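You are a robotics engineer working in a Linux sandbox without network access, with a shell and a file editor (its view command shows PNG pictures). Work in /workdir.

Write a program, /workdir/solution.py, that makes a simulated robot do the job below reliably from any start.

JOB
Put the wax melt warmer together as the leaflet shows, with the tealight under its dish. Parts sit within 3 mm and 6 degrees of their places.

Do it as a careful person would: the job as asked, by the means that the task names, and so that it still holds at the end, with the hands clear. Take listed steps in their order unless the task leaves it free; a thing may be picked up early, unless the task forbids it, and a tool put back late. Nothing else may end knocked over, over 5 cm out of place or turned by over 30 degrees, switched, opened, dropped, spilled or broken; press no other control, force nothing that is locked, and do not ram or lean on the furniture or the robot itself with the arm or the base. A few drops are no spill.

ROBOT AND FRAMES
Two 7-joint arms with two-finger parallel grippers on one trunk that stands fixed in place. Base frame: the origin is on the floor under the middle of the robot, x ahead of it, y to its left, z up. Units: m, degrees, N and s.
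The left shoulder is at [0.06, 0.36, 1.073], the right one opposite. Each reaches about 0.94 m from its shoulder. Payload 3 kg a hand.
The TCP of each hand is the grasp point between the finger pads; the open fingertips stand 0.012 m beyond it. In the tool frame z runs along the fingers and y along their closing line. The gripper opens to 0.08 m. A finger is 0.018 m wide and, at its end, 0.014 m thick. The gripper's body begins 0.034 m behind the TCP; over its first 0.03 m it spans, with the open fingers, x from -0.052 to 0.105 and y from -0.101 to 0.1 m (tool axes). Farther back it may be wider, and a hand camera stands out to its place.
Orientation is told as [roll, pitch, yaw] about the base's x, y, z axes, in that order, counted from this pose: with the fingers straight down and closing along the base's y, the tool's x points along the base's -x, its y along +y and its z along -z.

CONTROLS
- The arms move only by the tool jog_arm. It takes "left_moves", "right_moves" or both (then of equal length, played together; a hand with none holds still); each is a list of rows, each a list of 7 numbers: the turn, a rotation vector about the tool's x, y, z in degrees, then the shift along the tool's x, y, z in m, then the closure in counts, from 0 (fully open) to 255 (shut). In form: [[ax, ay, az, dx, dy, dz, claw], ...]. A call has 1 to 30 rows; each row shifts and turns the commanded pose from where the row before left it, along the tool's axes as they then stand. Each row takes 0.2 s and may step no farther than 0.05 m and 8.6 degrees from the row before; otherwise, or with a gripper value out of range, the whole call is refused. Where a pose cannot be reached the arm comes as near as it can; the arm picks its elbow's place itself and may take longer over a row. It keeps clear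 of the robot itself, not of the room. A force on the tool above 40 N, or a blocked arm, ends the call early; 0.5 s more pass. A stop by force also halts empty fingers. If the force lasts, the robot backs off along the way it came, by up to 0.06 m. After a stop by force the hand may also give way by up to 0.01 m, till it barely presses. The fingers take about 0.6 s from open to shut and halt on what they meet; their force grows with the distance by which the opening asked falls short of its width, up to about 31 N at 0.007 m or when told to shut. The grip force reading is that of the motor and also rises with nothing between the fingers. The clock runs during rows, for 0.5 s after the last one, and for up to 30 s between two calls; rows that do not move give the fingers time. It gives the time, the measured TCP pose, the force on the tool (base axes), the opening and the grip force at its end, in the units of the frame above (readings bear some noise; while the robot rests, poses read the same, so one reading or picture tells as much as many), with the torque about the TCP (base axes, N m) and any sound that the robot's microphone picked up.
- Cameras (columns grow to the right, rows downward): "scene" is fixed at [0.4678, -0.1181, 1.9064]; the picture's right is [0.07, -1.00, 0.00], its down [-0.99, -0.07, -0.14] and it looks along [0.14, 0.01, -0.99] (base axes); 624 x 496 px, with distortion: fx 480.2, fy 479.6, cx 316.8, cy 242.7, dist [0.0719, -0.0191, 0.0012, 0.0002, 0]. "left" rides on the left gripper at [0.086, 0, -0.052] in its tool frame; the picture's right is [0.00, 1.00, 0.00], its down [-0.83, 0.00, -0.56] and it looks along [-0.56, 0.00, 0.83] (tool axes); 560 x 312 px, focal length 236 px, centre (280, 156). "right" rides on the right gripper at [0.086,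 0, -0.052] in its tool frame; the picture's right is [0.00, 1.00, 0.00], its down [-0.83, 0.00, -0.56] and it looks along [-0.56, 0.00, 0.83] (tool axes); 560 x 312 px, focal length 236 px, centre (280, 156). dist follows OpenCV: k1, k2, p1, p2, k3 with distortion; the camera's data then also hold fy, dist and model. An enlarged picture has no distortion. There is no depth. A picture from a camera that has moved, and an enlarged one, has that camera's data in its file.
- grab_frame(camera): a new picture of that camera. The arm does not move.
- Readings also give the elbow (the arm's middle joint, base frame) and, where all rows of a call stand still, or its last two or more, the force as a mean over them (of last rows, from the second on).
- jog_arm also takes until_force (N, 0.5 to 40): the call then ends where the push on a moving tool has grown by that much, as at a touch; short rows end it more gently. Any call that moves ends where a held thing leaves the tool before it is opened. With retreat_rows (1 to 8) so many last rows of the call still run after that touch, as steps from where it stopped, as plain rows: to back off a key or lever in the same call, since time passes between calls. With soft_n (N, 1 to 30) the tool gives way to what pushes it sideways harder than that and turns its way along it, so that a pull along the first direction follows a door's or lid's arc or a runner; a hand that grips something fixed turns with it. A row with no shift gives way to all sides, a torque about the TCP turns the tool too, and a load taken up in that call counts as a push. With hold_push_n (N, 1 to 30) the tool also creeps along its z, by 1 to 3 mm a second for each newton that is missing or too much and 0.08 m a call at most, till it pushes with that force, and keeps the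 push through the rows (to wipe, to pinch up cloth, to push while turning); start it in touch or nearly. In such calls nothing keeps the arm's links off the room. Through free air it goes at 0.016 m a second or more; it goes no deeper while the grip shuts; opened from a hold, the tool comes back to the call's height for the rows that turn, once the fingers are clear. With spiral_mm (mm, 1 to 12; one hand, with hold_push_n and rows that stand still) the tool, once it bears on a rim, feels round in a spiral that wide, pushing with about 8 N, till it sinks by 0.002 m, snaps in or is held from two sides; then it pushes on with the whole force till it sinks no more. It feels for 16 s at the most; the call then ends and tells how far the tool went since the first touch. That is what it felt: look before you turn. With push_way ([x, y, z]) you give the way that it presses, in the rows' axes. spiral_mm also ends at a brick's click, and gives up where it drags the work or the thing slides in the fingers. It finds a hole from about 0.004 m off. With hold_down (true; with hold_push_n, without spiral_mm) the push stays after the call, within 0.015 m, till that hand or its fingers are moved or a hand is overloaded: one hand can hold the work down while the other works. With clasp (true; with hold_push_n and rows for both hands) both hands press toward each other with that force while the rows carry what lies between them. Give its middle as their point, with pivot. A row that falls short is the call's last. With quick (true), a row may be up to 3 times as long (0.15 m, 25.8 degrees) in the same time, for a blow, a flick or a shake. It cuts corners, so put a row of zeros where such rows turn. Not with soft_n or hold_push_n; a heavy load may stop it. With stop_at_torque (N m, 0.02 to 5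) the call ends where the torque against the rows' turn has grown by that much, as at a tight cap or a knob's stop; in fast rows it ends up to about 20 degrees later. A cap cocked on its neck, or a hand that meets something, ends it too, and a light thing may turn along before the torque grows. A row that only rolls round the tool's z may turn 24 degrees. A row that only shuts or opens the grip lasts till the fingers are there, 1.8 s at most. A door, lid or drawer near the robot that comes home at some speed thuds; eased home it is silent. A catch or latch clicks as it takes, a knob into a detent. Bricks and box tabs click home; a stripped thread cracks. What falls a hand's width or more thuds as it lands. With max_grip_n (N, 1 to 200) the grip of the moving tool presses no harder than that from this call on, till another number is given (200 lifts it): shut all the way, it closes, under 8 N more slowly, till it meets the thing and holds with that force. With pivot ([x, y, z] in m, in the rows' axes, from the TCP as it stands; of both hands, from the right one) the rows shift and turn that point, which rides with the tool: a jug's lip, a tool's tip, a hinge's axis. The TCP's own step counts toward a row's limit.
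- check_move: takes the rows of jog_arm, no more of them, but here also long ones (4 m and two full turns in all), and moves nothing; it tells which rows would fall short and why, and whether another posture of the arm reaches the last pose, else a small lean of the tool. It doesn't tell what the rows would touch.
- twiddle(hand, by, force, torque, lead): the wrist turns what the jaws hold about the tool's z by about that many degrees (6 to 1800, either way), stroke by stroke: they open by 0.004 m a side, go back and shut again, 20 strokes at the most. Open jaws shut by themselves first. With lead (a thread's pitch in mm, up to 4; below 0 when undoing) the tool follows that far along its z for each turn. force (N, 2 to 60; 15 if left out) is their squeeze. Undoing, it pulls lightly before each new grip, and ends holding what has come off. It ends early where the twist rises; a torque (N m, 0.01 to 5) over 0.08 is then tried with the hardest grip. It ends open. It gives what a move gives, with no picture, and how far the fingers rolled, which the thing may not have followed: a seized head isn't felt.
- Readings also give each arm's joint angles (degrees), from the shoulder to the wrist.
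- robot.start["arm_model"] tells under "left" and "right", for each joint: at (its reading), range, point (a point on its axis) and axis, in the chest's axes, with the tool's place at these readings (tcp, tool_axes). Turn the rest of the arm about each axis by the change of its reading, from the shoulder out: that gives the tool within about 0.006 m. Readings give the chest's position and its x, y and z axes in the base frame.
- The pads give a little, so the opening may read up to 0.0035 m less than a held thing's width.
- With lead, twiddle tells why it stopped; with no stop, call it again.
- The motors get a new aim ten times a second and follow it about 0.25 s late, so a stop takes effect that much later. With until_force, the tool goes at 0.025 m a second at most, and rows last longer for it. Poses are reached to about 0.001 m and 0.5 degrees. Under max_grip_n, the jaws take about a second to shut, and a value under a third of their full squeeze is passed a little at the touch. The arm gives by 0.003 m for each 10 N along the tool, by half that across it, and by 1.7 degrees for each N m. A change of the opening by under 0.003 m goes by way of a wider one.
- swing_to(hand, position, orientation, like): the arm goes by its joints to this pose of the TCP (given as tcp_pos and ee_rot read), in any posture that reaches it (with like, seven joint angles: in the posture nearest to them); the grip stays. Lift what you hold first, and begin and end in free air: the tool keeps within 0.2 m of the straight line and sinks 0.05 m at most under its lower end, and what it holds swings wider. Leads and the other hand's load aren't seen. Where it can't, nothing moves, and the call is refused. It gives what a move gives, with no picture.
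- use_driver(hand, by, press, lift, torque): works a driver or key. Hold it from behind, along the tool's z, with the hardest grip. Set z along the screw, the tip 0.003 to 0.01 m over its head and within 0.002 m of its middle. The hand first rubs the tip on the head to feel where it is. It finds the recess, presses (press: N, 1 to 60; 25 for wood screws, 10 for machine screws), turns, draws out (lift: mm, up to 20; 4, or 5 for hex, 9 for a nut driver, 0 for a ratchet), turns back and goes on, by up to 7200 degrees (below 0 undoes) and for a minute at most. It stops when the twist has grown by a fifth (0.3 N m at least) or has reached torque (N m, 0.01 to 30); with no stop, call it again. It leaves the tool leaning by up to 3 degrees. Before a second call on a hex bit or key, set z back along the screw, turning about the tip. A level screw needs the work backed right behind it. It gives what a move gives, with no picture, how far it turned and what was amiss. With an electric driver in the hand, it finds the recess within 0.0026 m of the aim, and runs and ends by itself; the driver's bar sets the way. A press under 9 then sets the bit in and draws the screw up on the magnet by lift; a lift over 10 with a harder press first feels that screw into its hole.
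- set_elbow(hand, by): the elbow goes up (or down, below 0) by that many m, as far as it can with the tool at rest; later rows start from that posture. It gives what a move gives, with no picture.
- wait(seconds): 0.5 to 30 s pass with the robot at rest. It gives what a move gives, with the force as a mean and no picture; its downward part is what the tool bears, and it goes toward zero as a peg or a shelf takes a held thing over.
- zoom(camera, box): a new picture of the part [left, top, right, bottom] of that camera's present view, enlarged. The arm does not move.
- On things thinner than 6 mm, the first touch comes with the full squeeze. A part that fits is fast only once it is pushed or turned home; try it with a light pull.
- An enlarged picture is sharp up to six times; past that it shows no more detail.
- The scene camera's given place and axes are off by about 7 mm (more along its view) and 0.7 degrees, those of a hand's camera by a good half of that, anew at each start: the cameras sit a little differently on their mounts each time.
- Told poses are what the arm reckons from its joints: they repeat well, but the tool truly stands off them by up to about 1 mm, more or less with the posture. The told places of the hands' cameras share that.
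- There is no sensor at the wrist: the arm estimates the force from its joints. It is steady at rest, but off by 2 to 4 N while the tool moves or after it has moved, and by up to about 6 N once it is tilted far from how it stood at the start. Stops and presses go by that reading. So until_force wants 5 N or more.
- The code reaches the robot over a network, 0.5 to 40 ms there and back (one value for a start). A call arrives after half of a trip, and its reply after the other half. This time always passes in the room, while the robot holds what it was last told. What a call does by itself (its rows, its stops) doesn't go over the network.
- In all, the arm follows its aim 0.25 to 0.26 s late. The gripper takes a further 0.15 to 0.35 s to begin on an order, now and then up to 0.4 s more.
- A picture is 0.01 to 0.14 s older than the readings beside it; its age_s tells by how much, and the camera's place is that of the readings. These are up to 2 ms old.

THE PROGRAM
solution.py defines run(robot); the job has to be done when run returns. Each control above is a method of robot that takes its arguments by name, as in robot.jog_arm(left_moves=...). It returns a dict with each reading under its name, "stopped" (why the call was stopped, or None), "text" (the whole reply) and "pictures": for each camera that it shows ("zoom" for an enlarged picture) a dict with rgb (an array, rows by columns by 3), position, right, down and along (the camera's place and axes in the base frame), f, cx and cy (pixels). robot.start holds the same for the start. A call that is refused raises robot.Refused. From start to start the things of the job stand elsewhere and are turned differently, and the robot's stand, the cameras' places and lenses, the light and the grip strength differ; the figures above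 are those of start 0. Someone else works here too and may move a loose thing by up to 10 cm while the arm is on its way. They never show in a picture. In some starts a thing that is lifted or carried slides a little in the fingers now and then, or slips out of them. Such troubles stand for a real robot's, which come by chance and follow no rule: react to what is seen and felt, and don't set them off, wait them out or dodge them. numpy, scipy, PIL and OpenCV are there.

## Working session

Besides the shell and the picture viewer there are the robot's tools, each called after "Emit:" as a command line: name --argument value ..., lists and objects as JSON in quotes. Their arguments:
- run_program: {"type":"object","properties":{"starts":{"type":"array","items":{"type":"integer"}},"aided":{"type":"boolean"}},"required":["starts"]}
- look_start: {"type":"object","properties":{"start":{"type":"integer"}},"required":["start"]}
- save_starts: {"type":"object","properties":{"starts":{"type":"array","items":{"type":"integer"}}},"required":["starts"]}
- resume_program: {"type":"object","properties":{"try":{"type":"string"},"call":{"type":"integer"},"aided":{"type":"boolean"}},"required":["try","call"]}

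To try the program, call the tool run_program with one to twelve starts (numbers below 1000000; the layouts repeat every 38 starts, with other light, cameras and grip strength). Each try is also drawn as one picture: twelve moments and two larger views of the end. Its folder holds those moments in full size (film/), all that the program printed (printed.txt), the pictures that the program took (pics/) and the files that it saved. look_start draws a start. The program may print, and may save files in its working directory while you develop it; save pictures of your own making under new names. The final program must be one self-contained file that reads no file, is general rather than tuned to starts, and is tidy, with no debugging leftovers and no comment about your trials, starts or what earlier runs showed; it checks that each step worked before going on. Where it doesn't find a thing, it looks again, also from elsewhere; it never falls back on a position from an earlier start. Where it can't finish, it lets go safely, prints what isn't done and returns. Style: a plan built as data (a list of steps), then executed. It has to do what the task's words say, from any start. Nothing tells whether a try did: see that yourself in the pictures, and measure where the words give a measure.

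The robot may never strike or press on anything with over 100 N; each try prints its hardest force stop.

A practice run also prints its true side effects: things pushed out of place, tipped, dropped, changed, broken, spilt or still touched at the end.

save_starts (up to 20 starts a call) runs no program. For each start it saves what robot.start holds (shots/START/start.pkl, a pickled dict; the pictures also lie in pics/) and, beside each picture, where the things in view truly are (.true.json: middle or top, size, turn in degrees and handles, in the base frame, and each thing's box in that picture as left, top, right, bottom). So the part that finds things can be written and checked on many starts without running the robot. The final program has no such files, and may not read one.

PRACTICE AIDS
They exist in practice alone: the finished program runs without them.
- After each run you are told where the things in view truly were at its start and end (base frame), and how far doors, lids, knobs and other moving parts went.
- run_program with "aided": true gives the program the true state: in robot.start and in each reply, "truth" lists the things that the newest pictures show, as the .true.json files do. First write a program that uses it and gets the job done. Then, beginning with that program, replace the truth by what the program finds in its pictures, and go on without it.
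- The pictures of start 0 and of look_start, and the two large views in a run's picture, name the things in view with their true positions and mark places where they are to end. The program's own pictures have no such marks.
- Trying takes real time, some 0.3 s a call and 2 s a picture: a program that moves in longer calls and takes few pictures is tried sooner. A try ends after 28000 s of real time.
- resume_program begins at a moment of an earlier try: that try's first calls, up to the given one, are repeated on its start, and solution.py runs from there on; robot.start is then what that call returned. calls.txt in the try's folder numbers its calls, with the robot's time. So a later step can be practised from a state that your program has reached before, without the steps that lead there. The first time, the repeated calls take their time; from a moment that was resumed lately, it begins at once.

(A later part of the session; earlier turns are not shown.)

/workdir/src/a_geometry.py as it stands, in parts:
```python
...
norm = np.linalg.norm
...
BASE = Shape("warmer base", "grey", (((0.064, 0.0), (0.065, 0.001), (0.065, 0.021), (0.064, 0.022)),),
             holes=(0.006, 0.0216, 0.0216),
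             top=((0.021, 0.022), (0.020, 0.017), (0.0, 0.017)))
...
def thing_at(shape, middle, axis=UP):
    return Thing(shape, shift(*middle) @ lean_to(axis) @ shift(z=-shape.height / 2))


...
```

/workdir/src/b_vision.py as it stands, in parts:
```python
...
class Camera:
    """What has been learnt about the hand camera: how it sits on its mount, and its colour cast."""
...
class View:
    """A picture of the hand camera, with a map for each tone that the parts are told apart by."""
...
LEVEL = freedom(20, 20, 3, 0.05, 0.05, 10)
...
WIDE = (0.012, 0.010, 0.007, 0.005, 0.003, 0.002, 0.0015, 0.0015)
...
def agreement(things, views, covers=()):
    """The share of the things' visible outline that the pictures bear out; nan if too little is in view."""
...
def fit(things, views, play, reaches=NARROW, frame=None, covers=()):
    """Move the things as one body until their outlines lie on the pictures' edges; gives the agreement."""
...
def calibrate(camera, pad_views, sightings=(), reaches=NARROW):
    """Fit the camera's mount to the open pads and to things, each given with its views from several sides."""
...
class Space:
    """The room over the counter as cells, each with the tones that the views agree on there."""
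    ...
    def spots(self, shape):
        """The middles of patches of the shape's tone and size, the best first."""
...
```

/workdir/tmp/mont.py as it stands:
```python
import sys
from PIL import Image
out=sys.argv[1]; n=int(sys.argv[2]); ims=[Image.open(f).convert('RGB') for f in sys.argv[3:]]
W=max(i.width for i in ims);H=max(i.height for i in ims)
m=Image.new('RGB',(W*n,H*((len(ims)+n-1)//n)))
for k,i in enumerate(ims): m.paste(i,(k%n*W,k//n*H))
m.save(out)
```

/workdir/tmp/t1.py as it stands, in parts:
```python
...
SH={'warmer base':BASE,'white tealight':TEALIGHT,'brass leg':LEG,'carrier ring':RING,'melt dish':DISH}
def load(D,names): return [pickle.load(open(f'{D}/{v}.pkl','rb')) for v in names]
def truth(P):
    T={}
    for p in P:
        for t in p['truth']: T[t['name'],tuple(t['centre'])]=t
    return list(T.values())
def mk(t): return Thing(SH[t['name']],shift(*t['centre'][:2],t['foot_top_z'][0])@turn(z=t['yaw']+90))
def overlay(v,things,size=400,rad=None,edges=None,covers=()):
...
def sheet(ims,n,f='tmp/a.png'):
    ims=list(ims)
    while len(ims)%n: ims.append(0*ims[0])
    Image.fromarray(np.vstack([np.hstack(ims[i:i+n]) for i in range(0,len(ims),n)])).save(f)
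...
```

```bash
cd /workdir && cat src/b_vision.py
```

```text
# ---------------------------------------------------------------------------------------- pictures

class Camera:
    """What has been learnt about the hand camera: how it sits on its mount, and its colour cast."""

    def __init__(self):
        self.offset = np.zeros(6)
        self.cast = None

    @property
    def correction(self):
        return small_motion(self.offset)


def small_motion(vector):
    """The pose for a shift (m) and a rotation vector (radians)."""
    return shift(*vector[:3]) @ turn(*np.degrees(vector[3:]))


def sample(image, pixels):
    flat = pixels.reshape(len(pixels), -1, 2).astype(np.float32)
    values = cv2.remap(image, flat, None, cv2.INTER_LINEAR, borderMode=cv2.BORDER_REPLICATE)
    return values.reshape(pixels.shape[:-1] + image.shape[2:])


def depth_inside(polygon, pixels):
    """How far the pixels lie inside a convex polygon; negative outside."""
    normals = outward_normals(polygon)
    return ((polygon * normals).sum(1) - pixels @ normals.T).min(1)


def outward_normals(polygon):
    normals = unit((np.roll(polygon, -1, 0) - polygon)[:, ::-1] * [1, -1])
    return normals * np.sign(((polygon - polygon.mean(0)) * normals).sum())


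def hull_order(pixels):
    return cv2.convexHull(pixels.astype(np.float32), returnPoints=False)[:, 0]


class View:
    """A picture of the hand camera, with a map for each tone that the parts are told apart by."""

    def __init__(self, picture, camera, opening):
        self.camera, self.opening = camera, opening
        self.told = shift(*picture["position"])
        self.told[:3, :3] = np.column_stack([picture["right"], picture["down"], picture["along"]])
        self.focal = float(picture["f"])
        self.centre = np.array([picture["cx"], picture["cy"]]) - 0.5
        self.rgb = cv2.GaussianBlur(np.asarray(picture["rgb"], np.float32), (0, 0), 0.7) + 6
        self.tones = self.read_tones()

    def read_tones(self):
        logs = np.log(self.rgb)
        colour = logs[..., :2] - logs[..., 1:]
        light = self.rgb.mean(2)
        low, high = np.percentile(light, [65, 95])
        counter = (light >= low) & (light <= high)
        if self.camera.cast is None:
            self.camera.cast = np.median(colour[counter], 0)
        red, yellow = np.moveaxis(colour - self.camera.cast, 2, 0)
        light = light / np.median(light[counter])
        brass = ramp(yellow - 1.3 * red, 0.10, 0.26) * ramp(red, -0.02, 0.04)
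        plain = ramp(yellow, 0.16, 0.06) * ramp(red - yellow, -0.20, -0.10)
        return {"brass": brass,
                "wood": ramp(red, 0.08, 0.15) * ramp(yellow, 0.10, 0.20) * (1 - brass),
                "green": ramp(red, -0.06, -0.14) * ramp(yellow - red, 0.08, 0.16),
                "black": ramp(light, 0.42, 0.28) * plain,
                "grey": ramp(light, 0.92, 0.76) * ramp(light, 0.30, 0.42) * plain,
                "wax": ramp(yellow + red, 0.045, 0.10) * ramp(red, 0.12, 0.07) * ramp(light, 0.45, 0.65),
                "shade": -4 * np.log(light)}

    @property
    def pose(self):
        return self.told @ self.camera.correction

    @property
    def tool(self):
        return self.told @ inv(CAMERA_MOUNT)

    def project(self, points):
        local = carry(inv(self.pose), points)
        return self.centre + self.focal * local[..., :2] / np.maximum(local[..., 2:], 0.005)

    def rays(self, pixels):
        return np.column_stack([(pixels - self.centre) / self.focal, np.ones(len(pixels))]) @ self.pose[:3, :3].T

    @cached_property
    def clear(self):
        """1 where the picture shows the room; 0 on the fingers and along its border."""
        mask = np.zeros(self.rgb.shape[:2], np.float32)
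        mask[3:-3, 3:-3] = 1
        signs = np.array(list(product((-1, 1), repeat=3)))
        for box in finger_boxes(self.opening):
            corners = self.project(carry(self.tool, box[:3] + signs * (box[3:6] + box[6] + 0.001)))
            cv2.fillConvexPoly(mask, corners[hull_order(corners)].round().astype(np.int32), 0)
        return mask

    def shows(self, pixels, covers=()):
        """Which of the pixels are hidden neither by the fingers nor by the covering things."""
        shown = sample(self.clear, pixels) > 0.5
        for cover in covers:
            rims = self.project(carry(cover.pose, np.vstack(
                [circle(r + 0.002, z, 24) for r, z in sum(cover.shape.sections, ())])))
            shown &= depth_inside(rims[hull_order(rims)], pixels) < -2
        return shown


# ----------------------------------------------------------------------------------- outline fitting

def trace(view, points, spacing=5.0):
    """Evenly spread points on the outline of a convex point set, their outward normals, and that outline."""
    pixels = view.project(points)
    order = hull_order(pixels)
    points, polygon = points[order], pixels[order]
    lengths = norm(np.roll(polygon, -1, 0) - polygon, axis=1)
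    ends = np.cumsum(lengths)
    count = int(np.clip(ends[-1] / spacing, 14, 160))
    along = (np.arange(count) + 0.5) * ends[-1] / count
    side = np.searchsorted(ends, along)
    share = ((ends[side] - along) / lengths[side])[:, None]
    return share * points[side] + (1 - share) * np.roll(points, -1, 0)[side], outward_normals(polygon)[side], polygon


def trace_union(view, pieces):
    traces = [trace(view, piece) for piece in pieces]
    for points, normals, own in traces:
        keep = np.ones(len(points), bool)
        for *_, polygon in traces:
            if polygon is not own:
                keep &= depth_inside(polygon, view.project(points)) < -1
        yield points[keep], normals[keep]


def trace_opening(view, pose, radius, low, high, x=0.0, y=0.0):
    """The outline of what can be seen through a round opening."""
    traces = [trace(view, carry(pose, circle(radius, z, 48, x, y))) for z in {low, high}]
    for (points, normals, _), (*_, other) in zip(traces, traces[::-1]):
        keep = depth_inside(other, view.project(points)) > -0.01
        yield points[keep], normals[keep]


def outline(thing, view):
    """The edges that the thing shows, as (points, normals, the tone that falls off along the normals)."""
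    shape, pose = thing.shape, thing.pose
    pieces = [carry(pose, np.vstack([circle(r, z, 72) for r, z in section])) for section in shape.sections]
    tone = {BASE: "shade", TEALIGHT: None}.get(shape, shape.tone)
    edges = [(*edge, tone) for edge in trace_union(view, pieces)]
    facing = unit(view.pose[:3, 3] - thing.middle) @ thing.axis
    if shape is TEALIGHT and facing > 0.25:
        edges += [(*edge, "wax") for edge in trace_opening(view, pose, *WAX)]
    if shape.bore:
        edges += [(points, -normals, tone)
                  for points, normals in trace_opening(view, pose, shape.bore, *shape.holes[1:])]
    for x, y, _ in LEG_CIRCLE if shape.holes else ():
        if not shape.bore or abs(unit(view.pose[:3, 3] - carry(pose, (x, y, 0))) @ thing.axis) > 0.78:
            edges += [(points, -normals if shape.bore else normals, "shade")
                      for points, normals in trace_opening(view, pose, *shape.holes, x, y)]
    return [edge for edge in edges if len(edge[0])]


def pad_outline(view):
    for side in (1, -1):
        ends = carry(view.tool, (PAD_EDGES + [0, view.opening / 2, 0]) * [1, side, 1])
        for start, end in ends:
            along = unit(view.project(end) - view.project(start))
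            yield np.linspace(start, end, 8), np.tile(side * along[::-1] * [1, -1], (8, 1)), "shade"


def match_edges(view, edges, reach, covers=()):
    """Search up to reach (m) across the model's edges for those in the picture.

    Gives a row for each model point in view: the point, the normal of the plane through the camera and
    the edge found, the point's distance from that plane (nan if none is found), and a pixel's size there.
    With covers None, not even the fingers hide anything.
    """
    rows, eye = [np.empty((0, 8))], view.pose
    for points, normals, tone in edges:
        pixels = view.project(points)
        shown = np.ones(len(pixels), bool) if covers is None else view.shows(pixels, covers)
        if not shown.any():
            continue
        points, normals, pixels = points[shown], normals[shown], pixels[shown]
        size = (points - eye[:3, 3]) @ eye[:3, 2] / view.focal
        span = np.clip(reach / size.mean(), 2.5, 60)
        steps = np.arange(-np.ceil(span) - 2.5, np.ceil(span) + 2.6, 0.5)
        lines = pixels[:, None] + steps[:, None] * normals[:, None]
        rgb = sample(view.rgb, lines)
        slope = norm(rgb[:, 5:-3] - rgb[:, 3:-5], axis=2)
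        before, peak, after, steps = slope[:, :-2], slope[:, 1:-1], slope[:, 2:], steps[5:-5]
        fall = np.ones_like(peak)
        if tone:
            level = sample(view.tones[tone], lines)
            fall = np.minimum(level[:, :-10] - level[:, 10:], 1)
        score = fall * peak / (peak + 12) * np.exp(-0.5 * (steps / span) ** 2)
        score *= (peak >= before) & (peak > after) & (peak > 5) & (fall > 0.3)
        best = np.arange(len(points)), score.argmax(1)
        bend = np.maximum(2 * peak[best] - before[best] - after[best], 1e-6)
        offset = steps[best[1]] + np.clip(0.25 * (after[best] - before[best]) / bend, -0.25, 0.25)
        found = pixels + offset[:, None] * normals
        planes = unit(np.cross(view.rays(found), view.rays(found + normals[:, ::-1] * [1, -1])))
        miss = np.where(score[best] > 0, ((points - eye[:3, 3]) * planes).sum(1), np.nan)
        rows.append(np.column_stack([points, planes, miss, size]))
    return np.vstack(rows)


def equations(rows, reach, *frames):
    """Robustly weighted misses, and how they change with a small motion in each of the frames."""
    rows = rows[np.isfinite(rows[:, 6])]
    miss, size = rows[:, 6], rows[:, 7]
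    spread = np.maximum(reach / 3, 0.7 * size)
    weight = 1 / (1 + (miss / spread) ** 2) / np.hypot(size, 0.0005)
    slopes = []
    for frame in frames:
        planes = rows[:, 3:6] @ frame[:3, :3]
        slopes.append(np.hstack([planes, np.cross(carry(inv(frame), rows[:, :3]), planes)]) * weight[:, None])
    return miss * weight, *slopes


def freedom(x, y, z, about_x, about_y, about_z):
    """How far a fit may be expected to move a thing, in mm and degrees."""
    return np.r_[np.array([x, y, z]) / 1000, np.radians([about_x, about_y, about_z])]


ANY_WAY = freedom(20, 20, 20, 20, 20, 10)
LEVEL = freedom(20, 20, 3, 0.05, 0.05, 10)
SLIDING = freedom(10, 10, 0.2, 0.05, 0.05, 1)
MOUNT_PLAY = freedom(4, 4, 4, 0.4, 0.4, 0.4)
WIDE = (0.012, 0.010, 0.007, 0.005, 0.003, 0.002, 0.0015, 0.0015)
NARROW = WIDE[3:]


def agreement(things, views, covers=()):
    """The share of the things' visible outline that the pictures bear out; nan if too little is in view."""
    rows = np.vstack([match_edges(view, [edge for edge in outline(thing, view) if edge[2]] or outline(thing, view),
                                  0.0015, covers) for thing in things for view in views])
    if len(rows) < 12:
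        return np.nan
    return float(np.mean(abs(rows[:, 6]) < np.maximum(0.001, rows[:, 7])))


def fit(things, views, play, reaches=NARROW, frame=None, covers=()):
    """Move the things as one body until their outlines lie on the pictures' edges; gives the agreement."""
    frame = shift(*things[0].middle) if frame is None else frame
    local = [inv(frame) @ thing.pose for thing in things]
    total = np.zeros(6)
    for reach in reaches:
        matrix, vector = np.diag(play ** -2), total * play ** -2
        for view, thing in product(views, things):
            miss, slope = equations(match_edges(view, outline(thing, view), reach, covers), reach, frame)
            matrix, vector = matrix + slope.T @ slope, vector + slope.T @ miss
        step = -np.linalg.solve(matrix, vector)
        total, frame = total + step, frame @ small_motion(step)
        for thing, pose in zip(things, local):
            thing.pose = frame @ pose
    return agreement(things, views, covers)


def calibrate(camera, pad_views, sightings=(), reaches=NARROW):
    """Fit the camera's mount to the open pads and to things, each given with its views from several sides."""
    for reach in reaches:
        size = 6 + 6 * len(sightings)
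        matrix = np.diag(np.r_[MOUNT_PLAY, np.tile(LEVEL, len(sightings))] ** -2)
        vector = np.r_[camera.offset * MOUNT_PLAY ** -2, np.zeros(size - 6)]
        for view in pad_views:
            miss, slope = equations(match_edges(view, pad_outline(view), reach, None), reach, view.pose)
            matrix[:6, :6] += slope.T @ slope
            vector[:6] -= slope.T @ miss
        for index, (thing, views) in enumerate(sightings, 1):
            columns = np.r_[0:6, 6 * index:6 * index + 6]
            for view in views:
                rows = match_edges(view, outline(thing, view), reach)
                miss, by_camera, by_thing = equations(rows, reach, view.pose, shift(*thing.middle))
                slope = np.hstack([-by_camera, by_thing])
                matrix[np.ix_(columns, columns)] += slope.T @ slope
                vector[columns] += slope.T @ miss
        steps = -np.linalg.solve(matrix, vector).reshape(-1, 6)
        camera.offset = camera.offset + steps[0]
        for (thing, _), step in zip(sightings, steps[1:]):
            thing.pose = shift(*thing.middle) @ small_motion(step) @ shift(*-thing.middle) @ thing.pose


def turn_to_holes(thing, views, covers=()):
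    """Turn the base or the ring about its axis to where the pictures show its three holes."""
    shape = thing.shape
    points = carry(thing.pose, circle(norm(LEG_CIRCLE[0]), np.mean(shape.holes[1:]), 360))
    score = np.zeros(360)
    for view in views:
        pixels = view.project(points)
        shade = np.where(view.shows(pixels, covers), sample(view.tones["shade"], pixels), np.nan)
        shade = -shade if shape.bore else shade
        score += np.nan_to_num(np.clip(shade - np.maximum(np.roll(shade, 10), np.roll(shade, -10)), 0, 2))
    score = sum(np.roll(score, step) for step in range(-3, 4)).reshape(3, 120).sum(0)
    thing.pose = thing.pose @ turn(z=wrap(score.argmax(), 120))


# ----------------------------------------------------------------------------------------- searching

class Space:
    """The room over the counter as cells, each with the tones that the views agree on there."""
    CELL = 0.003
    XS = np.arange(0.40, 1.16, CELL)
    YS = np.arange(-0.72, 0.28, CELL)
    ZS = COUNTER + np.arange(0.004, 0.125, 0.005)

    def __init__(self, views, covers=()):
        self.views, self.covers = views, list(covers)
        self.seen = [self.spread(view, self.uncovered(view)) > 127 for view in views]
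        self.count = np.sum(self.seen, 0, dtype=np.uint8)

    def uncovered(self, view):
        rows, columns = view.clear.shape
        pixels = np.stack(np.meshgrid(np.arange(0, columns, 4), np.arange(0, rows, 4)), -1) + 1.5
        shown = view.shows(pixels.reshape(-1, 2), self.covers).reshape(pixels.shape[:2])
        return cv2.resize(shown.astype(np.float32), (columns, rows))

    def spread(self, view, image):
        """An image's values (0 to 1, as bytes) at all cells, indexed [z, x, y]."""
        lens = np.array([[view.focal, 0, view.centre[0]], [0, view.focal, view.centre[1]], [0, 0, 1]])
        to_pixels = lens @ inv(view.pose)[:3]
        image = (255 * image).astype(np.uint8)
        return np.stack([cv2.warpPerspective(
            image, to_pixels @ [[0, self.CELL, self.XS[0]], [self.CELL, 0, self.YS[0]], [0, 0, z], [0, 0, 1]],
            (len(self.YS), len(self.XS)), flags=cv2.INTER_LINEAR | cv2.WARP_INVERSE_MAP) for z in self.ZS])

    def tone(self, name):
        total = np.zeros(self.count.shape, np.float32)
        for view, seen in zip(self.views, self.seen):
            total += self.spread(view, view.tones[name]) * seen
        return total / 255 / np.maximum(self.count, 2.5).astype(np.float32)

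    def points(self, cells):
        return np.stack([self.XS[cells[1]], self.YS[cells[2]], self.ZS[cells[0]]], -1)

    def spots(self, shape):
        """The middles of patches of the shape's tone and size, the best first."""
        half = int((shape.radius + 0.016) / self.CELL)
        radii = np.hypot(*np.mgrid[-half:half + 1, -half:half + 1]) * self.CELL
        body = (radii <= shape.radius) & (radii >= shape.bore)
        around = ~body & (radii <= half * self.CELL)
        kernel = (body / body.sum() - around / around.sum()).astype(np.float32)
        score = np.stack([cv2.filter2D(layer ** 2, -1, kernel) for layer in self.tone(shape.tone)])
        while score.max() > 0.12:
            cell = np.unravel_index(score.argmax(), score.shape)
            yield self.points(cell)
            score[:, max(cell[1] - half, 0):cell[1] + half, max(cell[2] - half, 0):cell[2] + half] = 0

    def find_round(self, shape, allowed):
        """The base, tealight, ring or dish, upright or else lying in any way; None if it is not seen."""
        spots = list(islice(filter(allowed, islice(self.spots(shape), 12)), 4))
        axes = [lean_to(UP)[:3, 2]] + [(turn(z=way) @ turn(y=tilt))[:3, 2] for tilt, step in
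                                       ((180, 360), (25, 60), (55, 45), (90, 30), (150, 90))
                                       for way in range(0, 360, step)]
        best, best_score = None, 0.5
        for axis in axes[:1] if shape is BASE else axes:
            for spot in spots if axis is axes[0] else spots[:2]:
                thing = thing_at(shape, spot - axis * shape.height / 2 * (shape is TEALIGHT), axis)
                play = LEVEL if shape is BASE else ANY_WAY
                score = fit([thing], self.views, play, WIDE, covers=self.covers)
                if shape.holes and score > 0.3:
                    turn_to_holes(thing, self.views, self.covers)
                    score = fit([thing], self.views, play, covers=self.covers)
                if score > best_score and thing.skin[:, 2].min() > COUNTER - 0.008:
                    best, best_score = thing, score
            if best_score > 0.8:
                break
        return best

    def find_legs(self, count, allowed):
        """Up to count legs, standing or lying."""
        cloud = self.points(np.nonzero(self.tone("brass") > 0.6))
        cloud = cloud[allowed(cloud)]
        random = np.random.default_rng(0)
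        found = []
        for _ in range(count + 4):
            if len(cloud) < 15:
                break
            starts, ends = cloud[random.integers(len(cloud), size=(2, 300))]
            offsets = cloud - (starts + ends)[:, None] / 2
            along = (offsets * unit(ends - starts)[:, None]).sum(2)
            near = ((offsets ** 2).sum(2) - along ** 2 < 0.006 ** 2) & (abs(along) < 0.06)
            rod = cloud[near[near.sum(1).argmax()]]
            axis = np.linalg.svd(rod - rod.mean(0), full_matrices=False)[2][0]
            along = (rod - rod.mean(0)) @ axis
            tries = [thing_at(LEG, rod.mean(0) + axis * middle, axis * way) for way in (1, -1)
                     for middle in (along.max() - LEG.height / 2, along.min() + LEG.height / 2)]
            scores = [np.nan_to_num(fit([leg], self.views, ANY_WAY, WIDE, covers=self.covers)) for leg in tries]
            score, leg = max(scores), tries[int(np.argmax(scores))]
            cloud = cloud[~near[near.sum(1).argmax()]]
            if score > 0.45 and all(other.distance(leg.middle) > 0.003 for _, other in found):
                found.append((score, leg))
                cloud = cloud[leg.distance(cloud) > 0.006]
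        return [leg for _, leg in sorted(found, key=lambda pair: -pair[0])[:count]]

    def find_wood(self):
        """Points on the leg rack, which is broad and tall, and on the low bars of the ring's rest."""
        wood, brass = self.tone("wood"), self.tone("brass")
        rack = cv2.morphologyEx(((wood[4] + brass[4] > 0.8) & (wood[4] > 0.2)).astype(np.uint8),
                                cv2.MORPH_CLOSE, np.ones((7, 7), np.uint8))
        rack = cv2.morphologyEx(rack, cv2.MORPH_OPEN, cv2.getStructuringElement(cv2.MORPH_ELLIPSE, (9, 9)))
        bars = (wood[2] > 0.25) & (wood[2] + brass[2] + self.tone("black")[2] > 0.8)
        layers = [(rack, 0.026), (rack, 0.019), (bars | rack, 0.014), (bars | rack, 0.006)]
        return np.vstack([np.column_stack([self.XS[i], self.YS[j], np.full(len(i), COUNTER + height)])
                          for mask, height in layers for i, j in [np.nonzero(mask)]])

    def find_leaflet(self):
        """The pose of the leaflet's face: x up its slope, y to the left, z out of it.  None if it is not seen."""
        tones = {name: self.tone(name) for name in ("green", "black")}
        best, best_score = None, 0.45
        for yaw in range(-30, 31, 2):
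            face = turn(z=yaw) @ turn(y=-LEAFLET_SLOPE)
            score = 0
            for name, up, left, radius in LEAFLET_MARKS:
                for x, y, z in carry(face, circle(radius, 0.0, 8, up, left)):
                    layer = tones[name][abs(self.ZS - COUNTER - z).argmin()]
                    score = score + np.roll(layer, (-round(x / self.CELL), -round(y / self.CELL)), (0, 1))
            score = score / (8 * len(LEAFLET_MARKS))
            if score.max() > best_score:
                i, j = np.unravel_index(score.argmax(), score.shape)
                best, best_score = shift(self.XS[i], self.YS[j], COUNTER) @ face, score.max()
        return best
```

```bash
cd /workdir && cat dev/common.py && cat tmp/t1.py && cat tmp/t4.py && cat dev/e3.py && cat dev/e4.py
```

```text
import numpy as np, pickle
from PIL import Image
from scipy.spatial.transform import Rotation as Rot
DOWN=np.diag([-1.,1.,-1.])
def ori(roll=0,pitch=0,yaw=0): return Rot.from_euler('xyz',[roll,pitch,yaw],degrees=True).as_matrix()@DOWN
class A:
    def __init__(s,robot,h):
        s.robot=robot;s.h=h;s.claw=0;s.upd(robot.start);s.cp=s.p.copy();s.cR=s.R.copy()
    def upd(s,r):
        s.r=r;s.p=np.array(r[s.h+'_tcp_pos']);s.R=ori(*r[s.h+'_ee_rot'])
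        s.F=np.array(r[s.h+'_ft_force']);s.open=r[s.h+'_opening']
    def rows(s,p,R=None,step=.03,turn=7):
        R=s.cR if R is None else R
        d=np.array(p)-s.cp; w=Rot.from_matrix(s.cR.T@R).as_rotvec(degrees=True)
        n=max(1,int(np.ceil(max(np.linalg.norm(d)/step,np.linalg.norm(w)/turn))))
        out=[];C=s.cR
        for i in range(n):
            out.append([*map(float,w/n),*map(float,C.T@d/n),s.claw]); C=C@Rot.from_rotvec(w/n,degrees=True).as_matrix()
        return out
    def jog(s,rows,**k):
        r=s.robot.jog_arm(**{s.h+'_moves':rows},**k); s.upd(r)
        if r['stopped']: print('STOPPED',r['stopped'])
        return r
    def go(s,p,R=None,step=.03,turn=7,**k):
        R=s.cR if R is None else R
        rows=s.rows(p,R,step,turn)
        for i in range(0,len(rows),30):
            r=s.jog(rows[i:i+30],**k)
            if r['stopped']:break
        s.cp,s.cR=(s.p.copy(),s.R.copy()) if r['stopped'] else (np.array(p,float),R)
        print(s.h,'t',r['t'],'go',np.round(p,4),'err mm',np.round((s.p-p)*1e3,1),'deg',np.round(Rot.from_matrix(s.R@R.T).as_rotvec(degrees=True),2),'F',s.F,'open',s.open)
        return r
    def grip(s,c,**k):
        s.claw=c; r=s.jog([[0,0,0,0,0,0,c]],**k); print('grip',c,r['t'],s.open,r[s.h+'_finger_force'],s.F); return r
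shots={}
def snap(robot,cam,name,box=None,arm=None):
    r=robot.grab_frame(camera=cam) if box is None else robot.zoom(camera=cam,box=[int(b) for b in box])
    p=dict(r['pictures']['zoom' if box is not None else cam])
    if arm is not None: p['tcp']=arm.p;p['R']=arm.R;p['open']=arm.open
    p['truth']=r.get('truth')
    shots[name]=p; Image.fromarray(p['rgb']).save(name+'.png')
    pickle.dump(p,open(name+'.pkl','wb'))
    return r
def thing(tr,n): return [t for t in tr if n in t['name']]

def zoom_at(robot,cam,arm,name,P,rad):
    tl=34.2;c,sn=np.cos(np.radians(tl)),np.sin(np.radians(tl))
    d=arm.R.T@(np.array(P)-arm.p)-[.086,0,-.052];f=robot.start['pictures'][cam]['f'] if cam in robot.start['pictures'] else 236
    z=d@[-sn,0,c];u=280+f*d[1]/z;v=156+f*(d@[-c,0,-sn])/z;s=max(26,f*rad/z)
    return snap(robot,cam,name,[max(0,u-s),max(0,v-s),min(560,u+s),min(312,v+s)],arm=arm)
def view_pose(P,az,el,d):
    """camera looks at P, heading az, el below the horizon, from d away"""
    R=ori(0,el-55.8,az); ax=R@np.array([-.562,0,.827])
    return np.array(P)-d*ax-R@np.array([.0863,0,-.051]),R
import pickle,glob,time,sys
from PIL import Image
exec(open('src/a_geometry.py').read()+open('src/b_vision.py').read())
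np.set_printoptions(suppress=True,linewidth=200,precision=2)
SH={'warmer base':BASE,'white tealight':TEALIGHT,'brass leg':LEG,'carrier ring':RING,'melt dish':DISH}
def load(D,names): return [pickle.load(open(f'{D}/{v}.pkl','rb')) for v in names]
def truth(P):
    T={}
    for p in P:
        for t in p['truth']: T[t['name'],tuple(t['centre'])]=t
    return list(T.values())
def mk(t): return Thing(SH[t['name']],shift(*t['centre'][:2],t['foot_top_z'][0])@turn(z=t['yaw']+90))
def overlay(v,things,size=400,rad=None,edges=None,covers=()):
    E=edges if edges is not None else [e for t in things for e in outline(t,v)]
    r=match_edges(v,E,.0015,covers);uv=v.project(r[:,:3])
    al=v.project(np.vstack([e[0] for e in E]));c=(al.min(0)+al.max(0))/2;k=size/(np.ptp(al,axis=0).max()*1.2)
    M=np.array([[k,0,size/2-k*c[0]],[0,k,size/2-k*c[1]]]);im=cv2.warpAffine((255*((v.rgb-6).clip(0,255)/255)**.8).astype('u1'),M,(size,size),flags=cv2.INTER_CUBIC)
    for (u,w),m,s in zip(uv,r[:,6],r[:,7]):
        col=(255,0,255) if np.isnan(m) else (0,255,0) if abs(m)<max(.0005,.5*s) else (255,0,0) if m>0 else (0,80,255)
        cv2.circle(im,(int(16*(k*u+M[0,2])),int(16*(k*w+M[1,2]))),24,col,-1,cv2.LINE_AA,4)
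    return im
def sheet(ims,n,f='tmp/a.png'):
    ims=list(ims)
    while len(ims)%n: ims.append(0*ims[0])
    Image.fromarray(np.vstack([np.hstack(ims[i:i+n]) for i in range(0,len(ims),n)])).save(f)
if __name__=='__main__':
  pads=[];cal={};leaf=[]
  for D in sorted(glob.glob('runs/007*')):
    P=load(D,['v0','v1','v2','v3','v4','v5','v6','z4','z5','z6']);cam=Camera();V=[View(p,cam,.08) for p in P]
    m=np.array([p['R'].T@(p['position']-p['tcp']) for p in P[:7]])*1e3
    T=[mk(t) for t in truth(P) if t['name'] in ('warmer base','carrier ring','melt dish')];T0=[t.middle for t in T]
    t0=time.time();calibrate(cam,[],[(t,V) for t in T],WIDE)
    print(D[-7:],m.mean(0),m.std(0),'|',cam.offset[:3]*1e3,np.degrees(cam.offset[3:]),*[(t.middle-a)*1e3 for t,a in zip(T,T0)],[round(agreement([t],V),2) for t in T],round(time.time()-t0,1))
    pads.append([np.nanmedian(np.concatenate([match_edges(v,[list(pad_outline(v))[k]],.002)[:,6] for v in V[:7] if v.__dict__.update(clear=np.ones_like(v.clear)) is None]))*1e3 for k in range(8)])
    for v in V: v.__dict__.pop('clear',None)
    cal[D]=cam.offset
    for t in truth(P):
        if t['name']=='leaflet' and len(leaf)<6:
            F=shift(*t['centre'][:2],.91)@turn(z=t['yaw']+90)@shift(-.0965)@turn(y=-62)
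            g=np.stack(np.broadcast_arrays(np.arange(.2,-.02,-.001)[:,None],np.arange(.25,-.25,-.001)[None],0.),-1)
            uv=[v.project(carry(F,g)) for v in V[:7]];w=[sample(v.clear,u)[...,None] for v,u in zip(V,uv)]
            im=(sum(sample(v.rgb,u)*k for v,u,k in zip(V,uv,w))/(sum(w)+1e-6)).clip(0,255).astype('u1')
            for n,a,b,r in LEAFLET_MARKS: cv2.circle(im,(int(250-b*1e3),int(200-a*1e3)),int(r*1e3),(255,0,0))
            cv2.line(im,(40,200),(460,200),(255,0,0));leaf.append(im)
  pads=np.array(pads);print(pads);print(np.nanmean(pads,0),np.nanstd(pads,0));pickle.dump(cal,open('tmp/cal.pkl','wb'))
  Image.fromarray(np.vstack([np.hstack(leaf[:3]),np.hstack(leaf[3:])])).save('tmp/a.png')
import sys;sys.path.insert(0,'tmp')
from t1 import *
for D in sorted(glob.glob('runs/007*')):
    P=load(D,['v0','v1','v2','v3','v4','v5','v6']);cam=Camera();t0=time.time();V=[View(p,cam,.08) for p in P[:4]]
    calibrate(cam,V,[],WIDE);S=Space(V);t1=time.time();L=S.find_leaflet();t2=time.time();TR=truth(P);out=[]
    for t in TR:
        if t['name']=='leaflet':
            F=shift(*t['centre'][:2],.91)@turn(z=t['yaw']+90)@shift(-.0965)@turn(y=-62)
            out.append('leaf '+('None' if L is None else str(((L-F)[:2,3]*1e3).round())+' %d'%round(heading(L[:3,0])-heading(F[:3,0]))))
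    ok=lambda p: carry(inv(L),p)[...,2]>.012 if L is not None else p[...,0]<1
    for sh in (BASE,TEALIGHT,RING,DISH,LEG):
        for f in (S.find_legs(3,ok) if sh is LEG else [S.find_round(sh,ok)]):
            if f is None: out.append(sh.name+' NONE');continue
            g=min((mk(t) for t in TR if SH.get(t['name']) is sh),key=lambda g:norm(g.middle-f.middle))
            out.append('%s %.1f/%.0f/%.2f'%(sh.name[-3:],norm(g.middle-f.middle)*1e3,tilt_of(f.axis),agreement([f],V))+(' y%.0f'%wrap(heading(f.pose[:3,0])-heading(g.pose[:3,0]),120) if sh.holes else ''))
    print(D[-7:],' | '.join(out),'T %.1f %.1f %.1f'%(t1-t0,t2-t1,time.time()-t2),len(S.find_wood()))
def run(robot):
    L=A(robot,'left');R=A(robot,'right');tr=robot.start['truth']
    g=lambda n,i=0:np.array(thing(tr,n)[i]['centre'])
    b=g('base');a=np.radians(thing(tr,'base')[0]['yaw'])+np.pi/2
    def T(n,name):
        r=snap(robot,'right',name,arm=R);print('   ',name,[(t['centre'],t['yaw'],t['tilt']) for t in thing(r['truth'],n)]);return r['truth']
    def at(P,z):return [P[0],P[1],z]
    def press(z,f=8):
        R.go(at(R.cp,z),step=.002,until_force=f);print('   ',R.p,R.r['text'].split('\n')[0][:200], [l for l in R.r['text'].split('\n') if 'sound' in l]);r=robot.wait(seconds=.5);R.upd(r);print('   wait',R.p,r['right_mean force'])
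    L.go([0.4,0.3,1.25],ori())
    P=g('tea')
    R.go(at(P,1.03),ori());R.go(at(P,.929),step=.02);R.grip(255,max_grip_n=15);T('tea','t0');R.go(at(P,.97));T('tea','t1')
    R.go(at(b,.97));R.go(at(b,.956));T('tea','t2');press(.94);T('tea','t3');R.grip(80);R.go(at(b,1.06));T('tea','t4')
    for k,(i,pit) in enumerate([(2,-30),(1,-15),(0,0)]):
        P=g('brass',i);H=b+.05*np.array([np.cos(a+k*2.0944),np.sin(a+k*2.0944),0])
        R.claw=130
        R.go(at(P,1.06),ori(0,pit,0));T('brass',f'l{k}a');R.go(at(P,.992),step=.02);T('brass',f'l{k}b');R.grip(255,max_grip_n=200);T('brass',f'l{k}c')
        R.go(at(P,1.11));T('brass',f'l{k}d');R.go(at(H,1.11));R.go(at(H,1.016));T('brass',f'l{k}e')
        zoom_at(robot,'right',R,f'l{k}z',at(H,.94),.02)
        press(.985);T('brass',f'l{k}f');R.grip(160);R.go(at(H,1.07));T('brass',f'l{k}g')
    tr2=T('base','b')
    P=g('carrier');ya=thing(tr,'carrier')[0]['yaw']+90
    off=lambda y:.0472*np.array([np.sin(np.radians(y)),-np.cos(np.radians(y)),0])
    R.claw=100
    R.go(at(P+off(ya),1.07),ori(0,0,ya));T('carrier','r0');
    R.go(at(P+off(ya),.936),step=.02);R.grip(255);T('carrier','r1');R.go(at(R.cp,1.05));T('carrier','r2');print(robot.wait(seconds=.5)['text'])
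    yb=np.degrees(a)
    R.go(at(b+off(yb),1.05),ori(0,0,yb));R.go(at(R.cp,1.032));T('carrier','r3');press(1.0);T('carrier','r4');R.grip(110);R.go(at(R.cp,1.08));T('carrier','r5')
    P=g('dish');o=np.array([0,-.039,0]);R.claw=170
    R.go(at(P+o,1.08),ori());T('dish','d0');R.go(at(P+o,.944),step=.02);R.grip(255);T('dish','d1');R.go(at(R.cp,1.07));T('dish','d2');print(robot.wait(seconds=.5)['right_mean force'])
    R.go(at(b+o,1.07));R.go(at(b+o,1.05));T('dish','d3');press(1.01);T('dish','d4');R.grip(190);R.go(at(R.cp,1.12));T('','d5')
def run(robot):
    L=A(robot,'left');R=A(robot,'right');tr=robot.start['truth']
    b=np.array(thing(tr,'base')[0]['centre'])
    L.go([0.38,0.33,1.25],ori(),step=.04)
    V=[((.70,-.30,.92),25,62,.38),((.68,-.21,.92),0,52,.40),((.70,-.12,.92),-25,62,.38),((.70,-.21,.92),0,78,.36)]
    V+=[((b[0],b[1],.93),az,el,.22) for az,el in [(-50,55),(0,45),(50,55)]]
    for i,v in enumerate(V):
        p,Rm=view_pose(*v);R.cp,R.cR=R.p,R.R
        R.go(p,Rm,step=.04)
        if i%2: R.upd(robot.wait(seconds=.5));print(R.p)
        snap(robot,'right',f'v{i}',arm=R)
        if i>3: snap(robot,'right',f'z{i}',[130,66,430,234],arm=R)
```

View /workdir/start0/pics/000_scene.png

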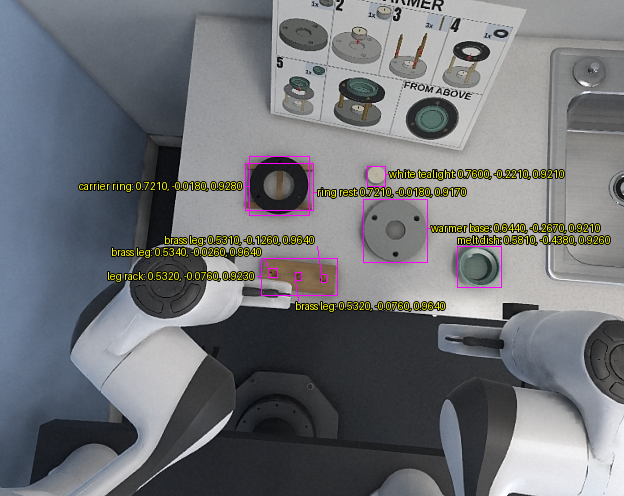

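```bash
cd /workdir && python tmp/mont.py tmp/a.png 3 runs/007_start0/v{0,1,2}.png runs/007_start9/v{0,1,2}.png runs/007_start24/v{0,1,2}.png; cat tmp/t3.py; ls runs/006_start2 runs/007_start0; cat shots/2/pics/000_scene.true.json | head -120
```

```text
import sys;sys.path.insert(0,'tmp')
import t1
from t1 import *
t1.LEVEL[2]=1e-6
pads=[];ims=[];cal={}
for D in sorted(glob.glob('runs/007*')):
    P=load(D,['v0','v1','v2','v3','v4','v5','v6','z4','z5','z6']);cam=Camera();V=[View(p,cam,.08) for p in P]
    T={t['name']:mk(t) for t in truth(P) if t['name'] in SH};T=[T['warmer base'],T['carrier ring']];T0=[t.middle for t in T]
    if len(sys.argv)>1:
        t1.LEVEL[2]=.003;calibrate(cam,V[:4],[],WIDE);o=cam.offset.copy()
    calibrate(cam,V[:7] if len(sys.argv)>1 else [],[(T[0],V),(T[1],V[:7])],WIDE+NARROW)
    pads.append([np.nanmedian(np.concatenate([match_edges(v,[list(pad_outline(v))[k]],.002,None)[:,6] for v in V[:7]]))*1e3 for k in range(8)])
    print(D[-7:],cam.offset[:3]*1e3,np.degrees(cam.offset[3:]),*[(t.middle-a)*1e3 for t,a in zip(T,T0)],np.array(pads[-1]))
    ims.append(overlay(V[2],None,300,edges=list(pad_outline(V[2]))[:4],covers=None));cal[D]=cam.offset
print(np.nanmean(pads,0),np.nanstd(pads,0));sheet(ims,6);pickle.dump(cal,open('tmp/cal.pkl','wb'))
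runs/006_start2:
b.pkl
b.png
calls.txt
d0.pkl
d0.png
d1.pkl
d1.png
d2.pkl
d2.png
d3.pkl
d3.png
d4.pkl
d4.png
d5.pkl
d5.png
film
film.png
l0a.pkl
l0a.png
l0b.pkl
l0b.png
l0c.pkl
l0c.png
l0d.pkl
l0d.png
l0e.pkl
l0e.png
l0f.pkl
l0f.png
l0g.pkl
l0g.png
l0z.pkl
l0z.png
l1a.pkl
l1a.png
l1b.pkl
l1b.png
l1c.pkl
l1c.png
l1d.pkl
l1d.png
l1e.pkl
l1e.png
l1f.pkl
l1f.png
l1g.pkl
l1g.png
l1z.pkl
l1z.png
l2a.pkl
l2a.png
l2b.pkl
l2b.png
l2c.pkl
l2c.png
l2d.pkl
l2d.png
l2e.pkl
l2e.png
l2f.pkl
l2f.png
l2g.pkl
l2g.png
l2z.pkl
l2z.png
pics
printed.txt
r0.pkl
r0.png
r1.pkl
r1.png
r2.pkl
r2.png
r3.pkl
r3.png
r4.pkl
r4.png
r5.pkl
r5.png
solution.py
t0.pkl
t0.png
t1.pkl
t1.png
t2.pkl
t2.png
t3.pkl
t3.png
t4.pkl
t4.png

runs/007_start0:
calls.txt
film
film.png
pics
printed.txt
solution.py
v0.pkl
v0.png
v1.pkl
v1.png
v2.pkl
v2.png
v3.pkl
v3.png
v4.pkl
v4.png
v5.pkl
v5.png
v6.pkl
v6.png
z4.pkl
z4.png
z5.pkl
z5.png
z6.pkl
z6.png
{"time_s": 0.0, "things": [{"name": "warmer base", "centre": [0.68, -0.277, 0.921], "size": [0.13, 0.13, 0.022], "yaw": -82.0, "tilt": 0, "foot_top_z": [0.91, 0.932], "box": [349, 197, 412, 258]}, {"name": "white tealight", "centre": [0.75, -0.398, 0.921], "size": [0.038, 0.038, 0.022], "yaw": -58.0, "tilt": 0, "foot_top_z": [0.91, 0.931], "box": [437, 211, 457, 231]}, {"name": "brass leg", "centre": [0.542, 0.025, 0.964], "size": [0.01, 0.01, 0.1], "yaw": -88.0, "tilt": 0, "foot_top_z": [0.914, 1.014], "box": [213, 211, 222, 229]}, {"name": "brass leg", "centre": [0.544, -0.025, 0.964], "size": [0.01, 0.01, 0.1], "yaw": -88.0, "tilt": 0, "foot_top_z": [0.914, 1.014], "box": [235, 220, 245, 237]}, {"name": "brass leg", "centre": [0.545, -0.075, 0.964], "size": [0.01, 0.01, 0.1], "yaw": -88.0, "tilt": 0, "foot_top_z": [0.914, 1.014], "box": [259, 229, 267, 246]}, {"name": "carrier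 ring", "centre": [0.745, -0.08, 0.928], "size": [0.124, 0.124, 0.008], "yaw": -86.0, "tilt": 0, "foot_top_z": [0.924, 0.932], "box": [278, 138, 336, 192]}, {"name": "melt dish", "centre": [0.6, -0.433, 0.926], "size": [0.082, 0.082, 0.032], "yaw": 53.0, "tilt": 0, "foot_top_z": [0.91, 0.942], "box": [417, 268, 459, 310]}, {"name": "leg rack", "centre": [0.544, -0.025, 0.923], "size": [0.15, 0.06, 0.026], "yaw": -88.0, "tilt": 0, "foot_top_z": [0.91, 0.936], "box": [204, 210, 281, 264]}, {"name": "ring rest", "centre": [0.745, -0.08, 0.917], "size": [0.14, 0.096, 0.014], "yaw": -86.0, "tilt": 0, "foot_top_z": [0.91, 0.924], "box": [269, 137, 345, 197]}]}
```

View /workdir/tmp/a.png

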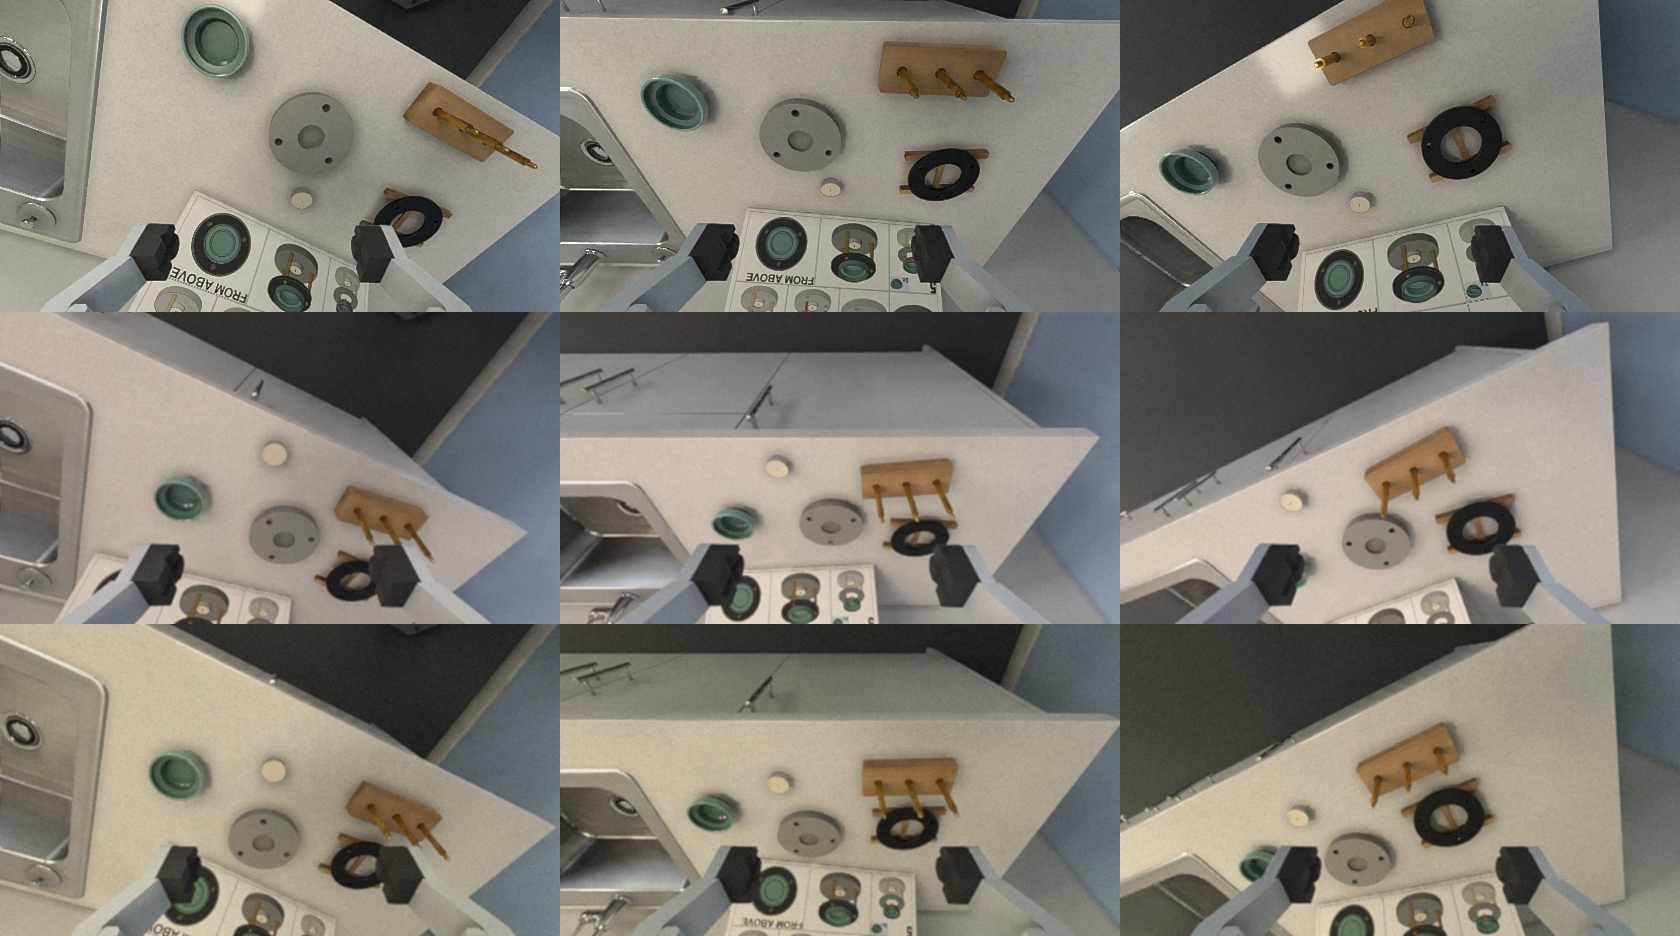

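```bash
cd /workdir && cat > tmp/t5.py <<'E'
import sys;sys.path.insert(0,'tmp')
from t1 import *
ims=[]
for D in sorted(glob.glob('runs/007*')):
    P=load(D,['v0','v1','v2','v3','v4','v5','v6']);cam=Camera();t0=time.time();V=[View(p,cam,.08) for p in P[:4]]
    calibrate(cam,V,[],WIDE);S=Space(V);TR=truth(P)
    g=[mk(t) for t in TR if SH.get(t['name']) is BASE][0]
    sp=list(islice(S.spots(BASE),5))
    print(D[-7:],g.middle,[((s-g.middle)*1e3).round() for s in sp])
    s=min(sp,key=lambda s:norm(s-g.middle));t=thing_at(BASE,s);print('   ',fit([t],V,LEVEL,WIDE),(t.middle-g.middle)*1e3,agreement([g],V))
    if len(ims)<12: ims+= [cv2.resize(np.dstack([(V[1].tones['grey']*255).astype('u1')]*3),(400,223)),cv2.resize(overlay(V[1],[g]),(400,223))]
sheet(ims,4)
E
python tmp/t5.py
```

```text
_start0 [ 0.64 -0.27  0.92] [array([-4., 12., 23.]), array([ 35., 465.,  28.]), array([281.,  93.,   8.]), array([263., 477.,  28.]), array([ 230., -375.,   -7.])]
    0.21727748691099477 [-1.3   7.91 15.31] 0.8770053475935828
_start1 [ 0.68 -0.27  0.92] [array([-7., 11., 23.]), array([269., 119.,  13.]), array([  8., 464.,  28.]), array([ 11., 380., 108.]), array([ 227., -361.,   -7.])]
    0.3002680965147453 [-3.13  6.77 13.34] 0.819672131147541
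start10 [ 0.84 -0.32  0.92] [array([-22.,  10.,  28.]), array([-118., -296.,   38.]), array([185.,  52.,  28.]), array([  53., -311.,   18.]), array([-313.,  397.,   -7.])]
    0.23711340206185566 [-17.76   8.66  25.4 ] 0.3321917808219178
start12 [ 0.63 -0.25  0.92] [array([-1.,  5., 18.]), array([ 260., -367.,   18.]), array([383.,  29.,  23.]), array([-100.,  326.,   -7.]), array([ 56., 431.,  38.])]
    0.1969309462915601 [-0.28  3.97 13.54] 0.5900783289817232
start24 [ 0.83 -0.28  0.92] [array([-16.,  11.,  23.]), array([-103., -328.,   38.]), array([185.,  65.,  18.]), array([-298.,  359.,   -7.]), array([  59., -346.,   23.])]
    0.18769230769230769 [-11.45   9.27  18.61] 0.38198757763975155
start27 [ 0.6  -0.33  0.92] [array([ 2.,  6., 13.]), array([101., 516.,  38.]), array([308., 543.,  23.]), array([326., 144.,  13.]), array([ 245., -297.,    3.])]
    0.42676767676767674 [1.23 1.58 1.5 ] 0.8308080808080808
start28 [ 0.7  -0.29  0.92] [array([-6., 12., 18.]), array([ 195., -333.,    8.]), array([  15., -306.,   48.]), array([-174.,  369.,   -7.]), array([306.,   9.,  23.])]
    0.3242506811989101 [-1.67  7.55  9.84] 0.7115384615384616
_start3 [ 0.71 -0.28  0.92] [array([-9., 10., 23.]), array([192., 493.,  23.]), array([156., 205.,  63.]), array([ 165., -302.,   78.]), array([-36., 466.,  33.])]
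    0.22253521126760564 [-6.11  6.74 16.95] 0.7151335311572701
start36 [ 0.68 -0.36  0.92] [array([-2., 12., 23.]), array([ 187., -261.,   18.]), array([280., 222.,  13.]), array([  7., 537.,  38.]), array([232., 567.,  23.])]
    0.23184357541899442 [-0.12 11.26 17.16] 0.3259668508287293
_start4 [ 0.81 -0.28  0.92] [array([-14.,   7.,  18.]), array([ -80., -338.,   33.]), array([  76., -344.,   23.]), array([-275.,  355.,   -7.]), array([166.,   4.,  13.])]
    0.36283185840707965 [-7.73  3.89  8.85] 0.7810650887573964
_start6 [ 0.75 -0.24  0.92] [array([-11.,  11.,  23.]), array([ 136., -376.,   18.]), array([238.,  -4.,  18.]), array([-221.,  323.,   -7.]), array([ -29., -361.,   43.])]
    0.23676880222841226 [-6.57  7.55 17.69] 0.8262108262108262
_start9 [ 0.83 -0.23  0.92] [array([-18.,   6.,  23.]), array([ -75., -378.,   48.]), array([  87., -393.,   18.]), array([ 90., 441.,  23.]), array([249., -81.,   8.])]
    0.3411764705882353 [-9.35  3.14 11.83] 0.7731343283582089
```

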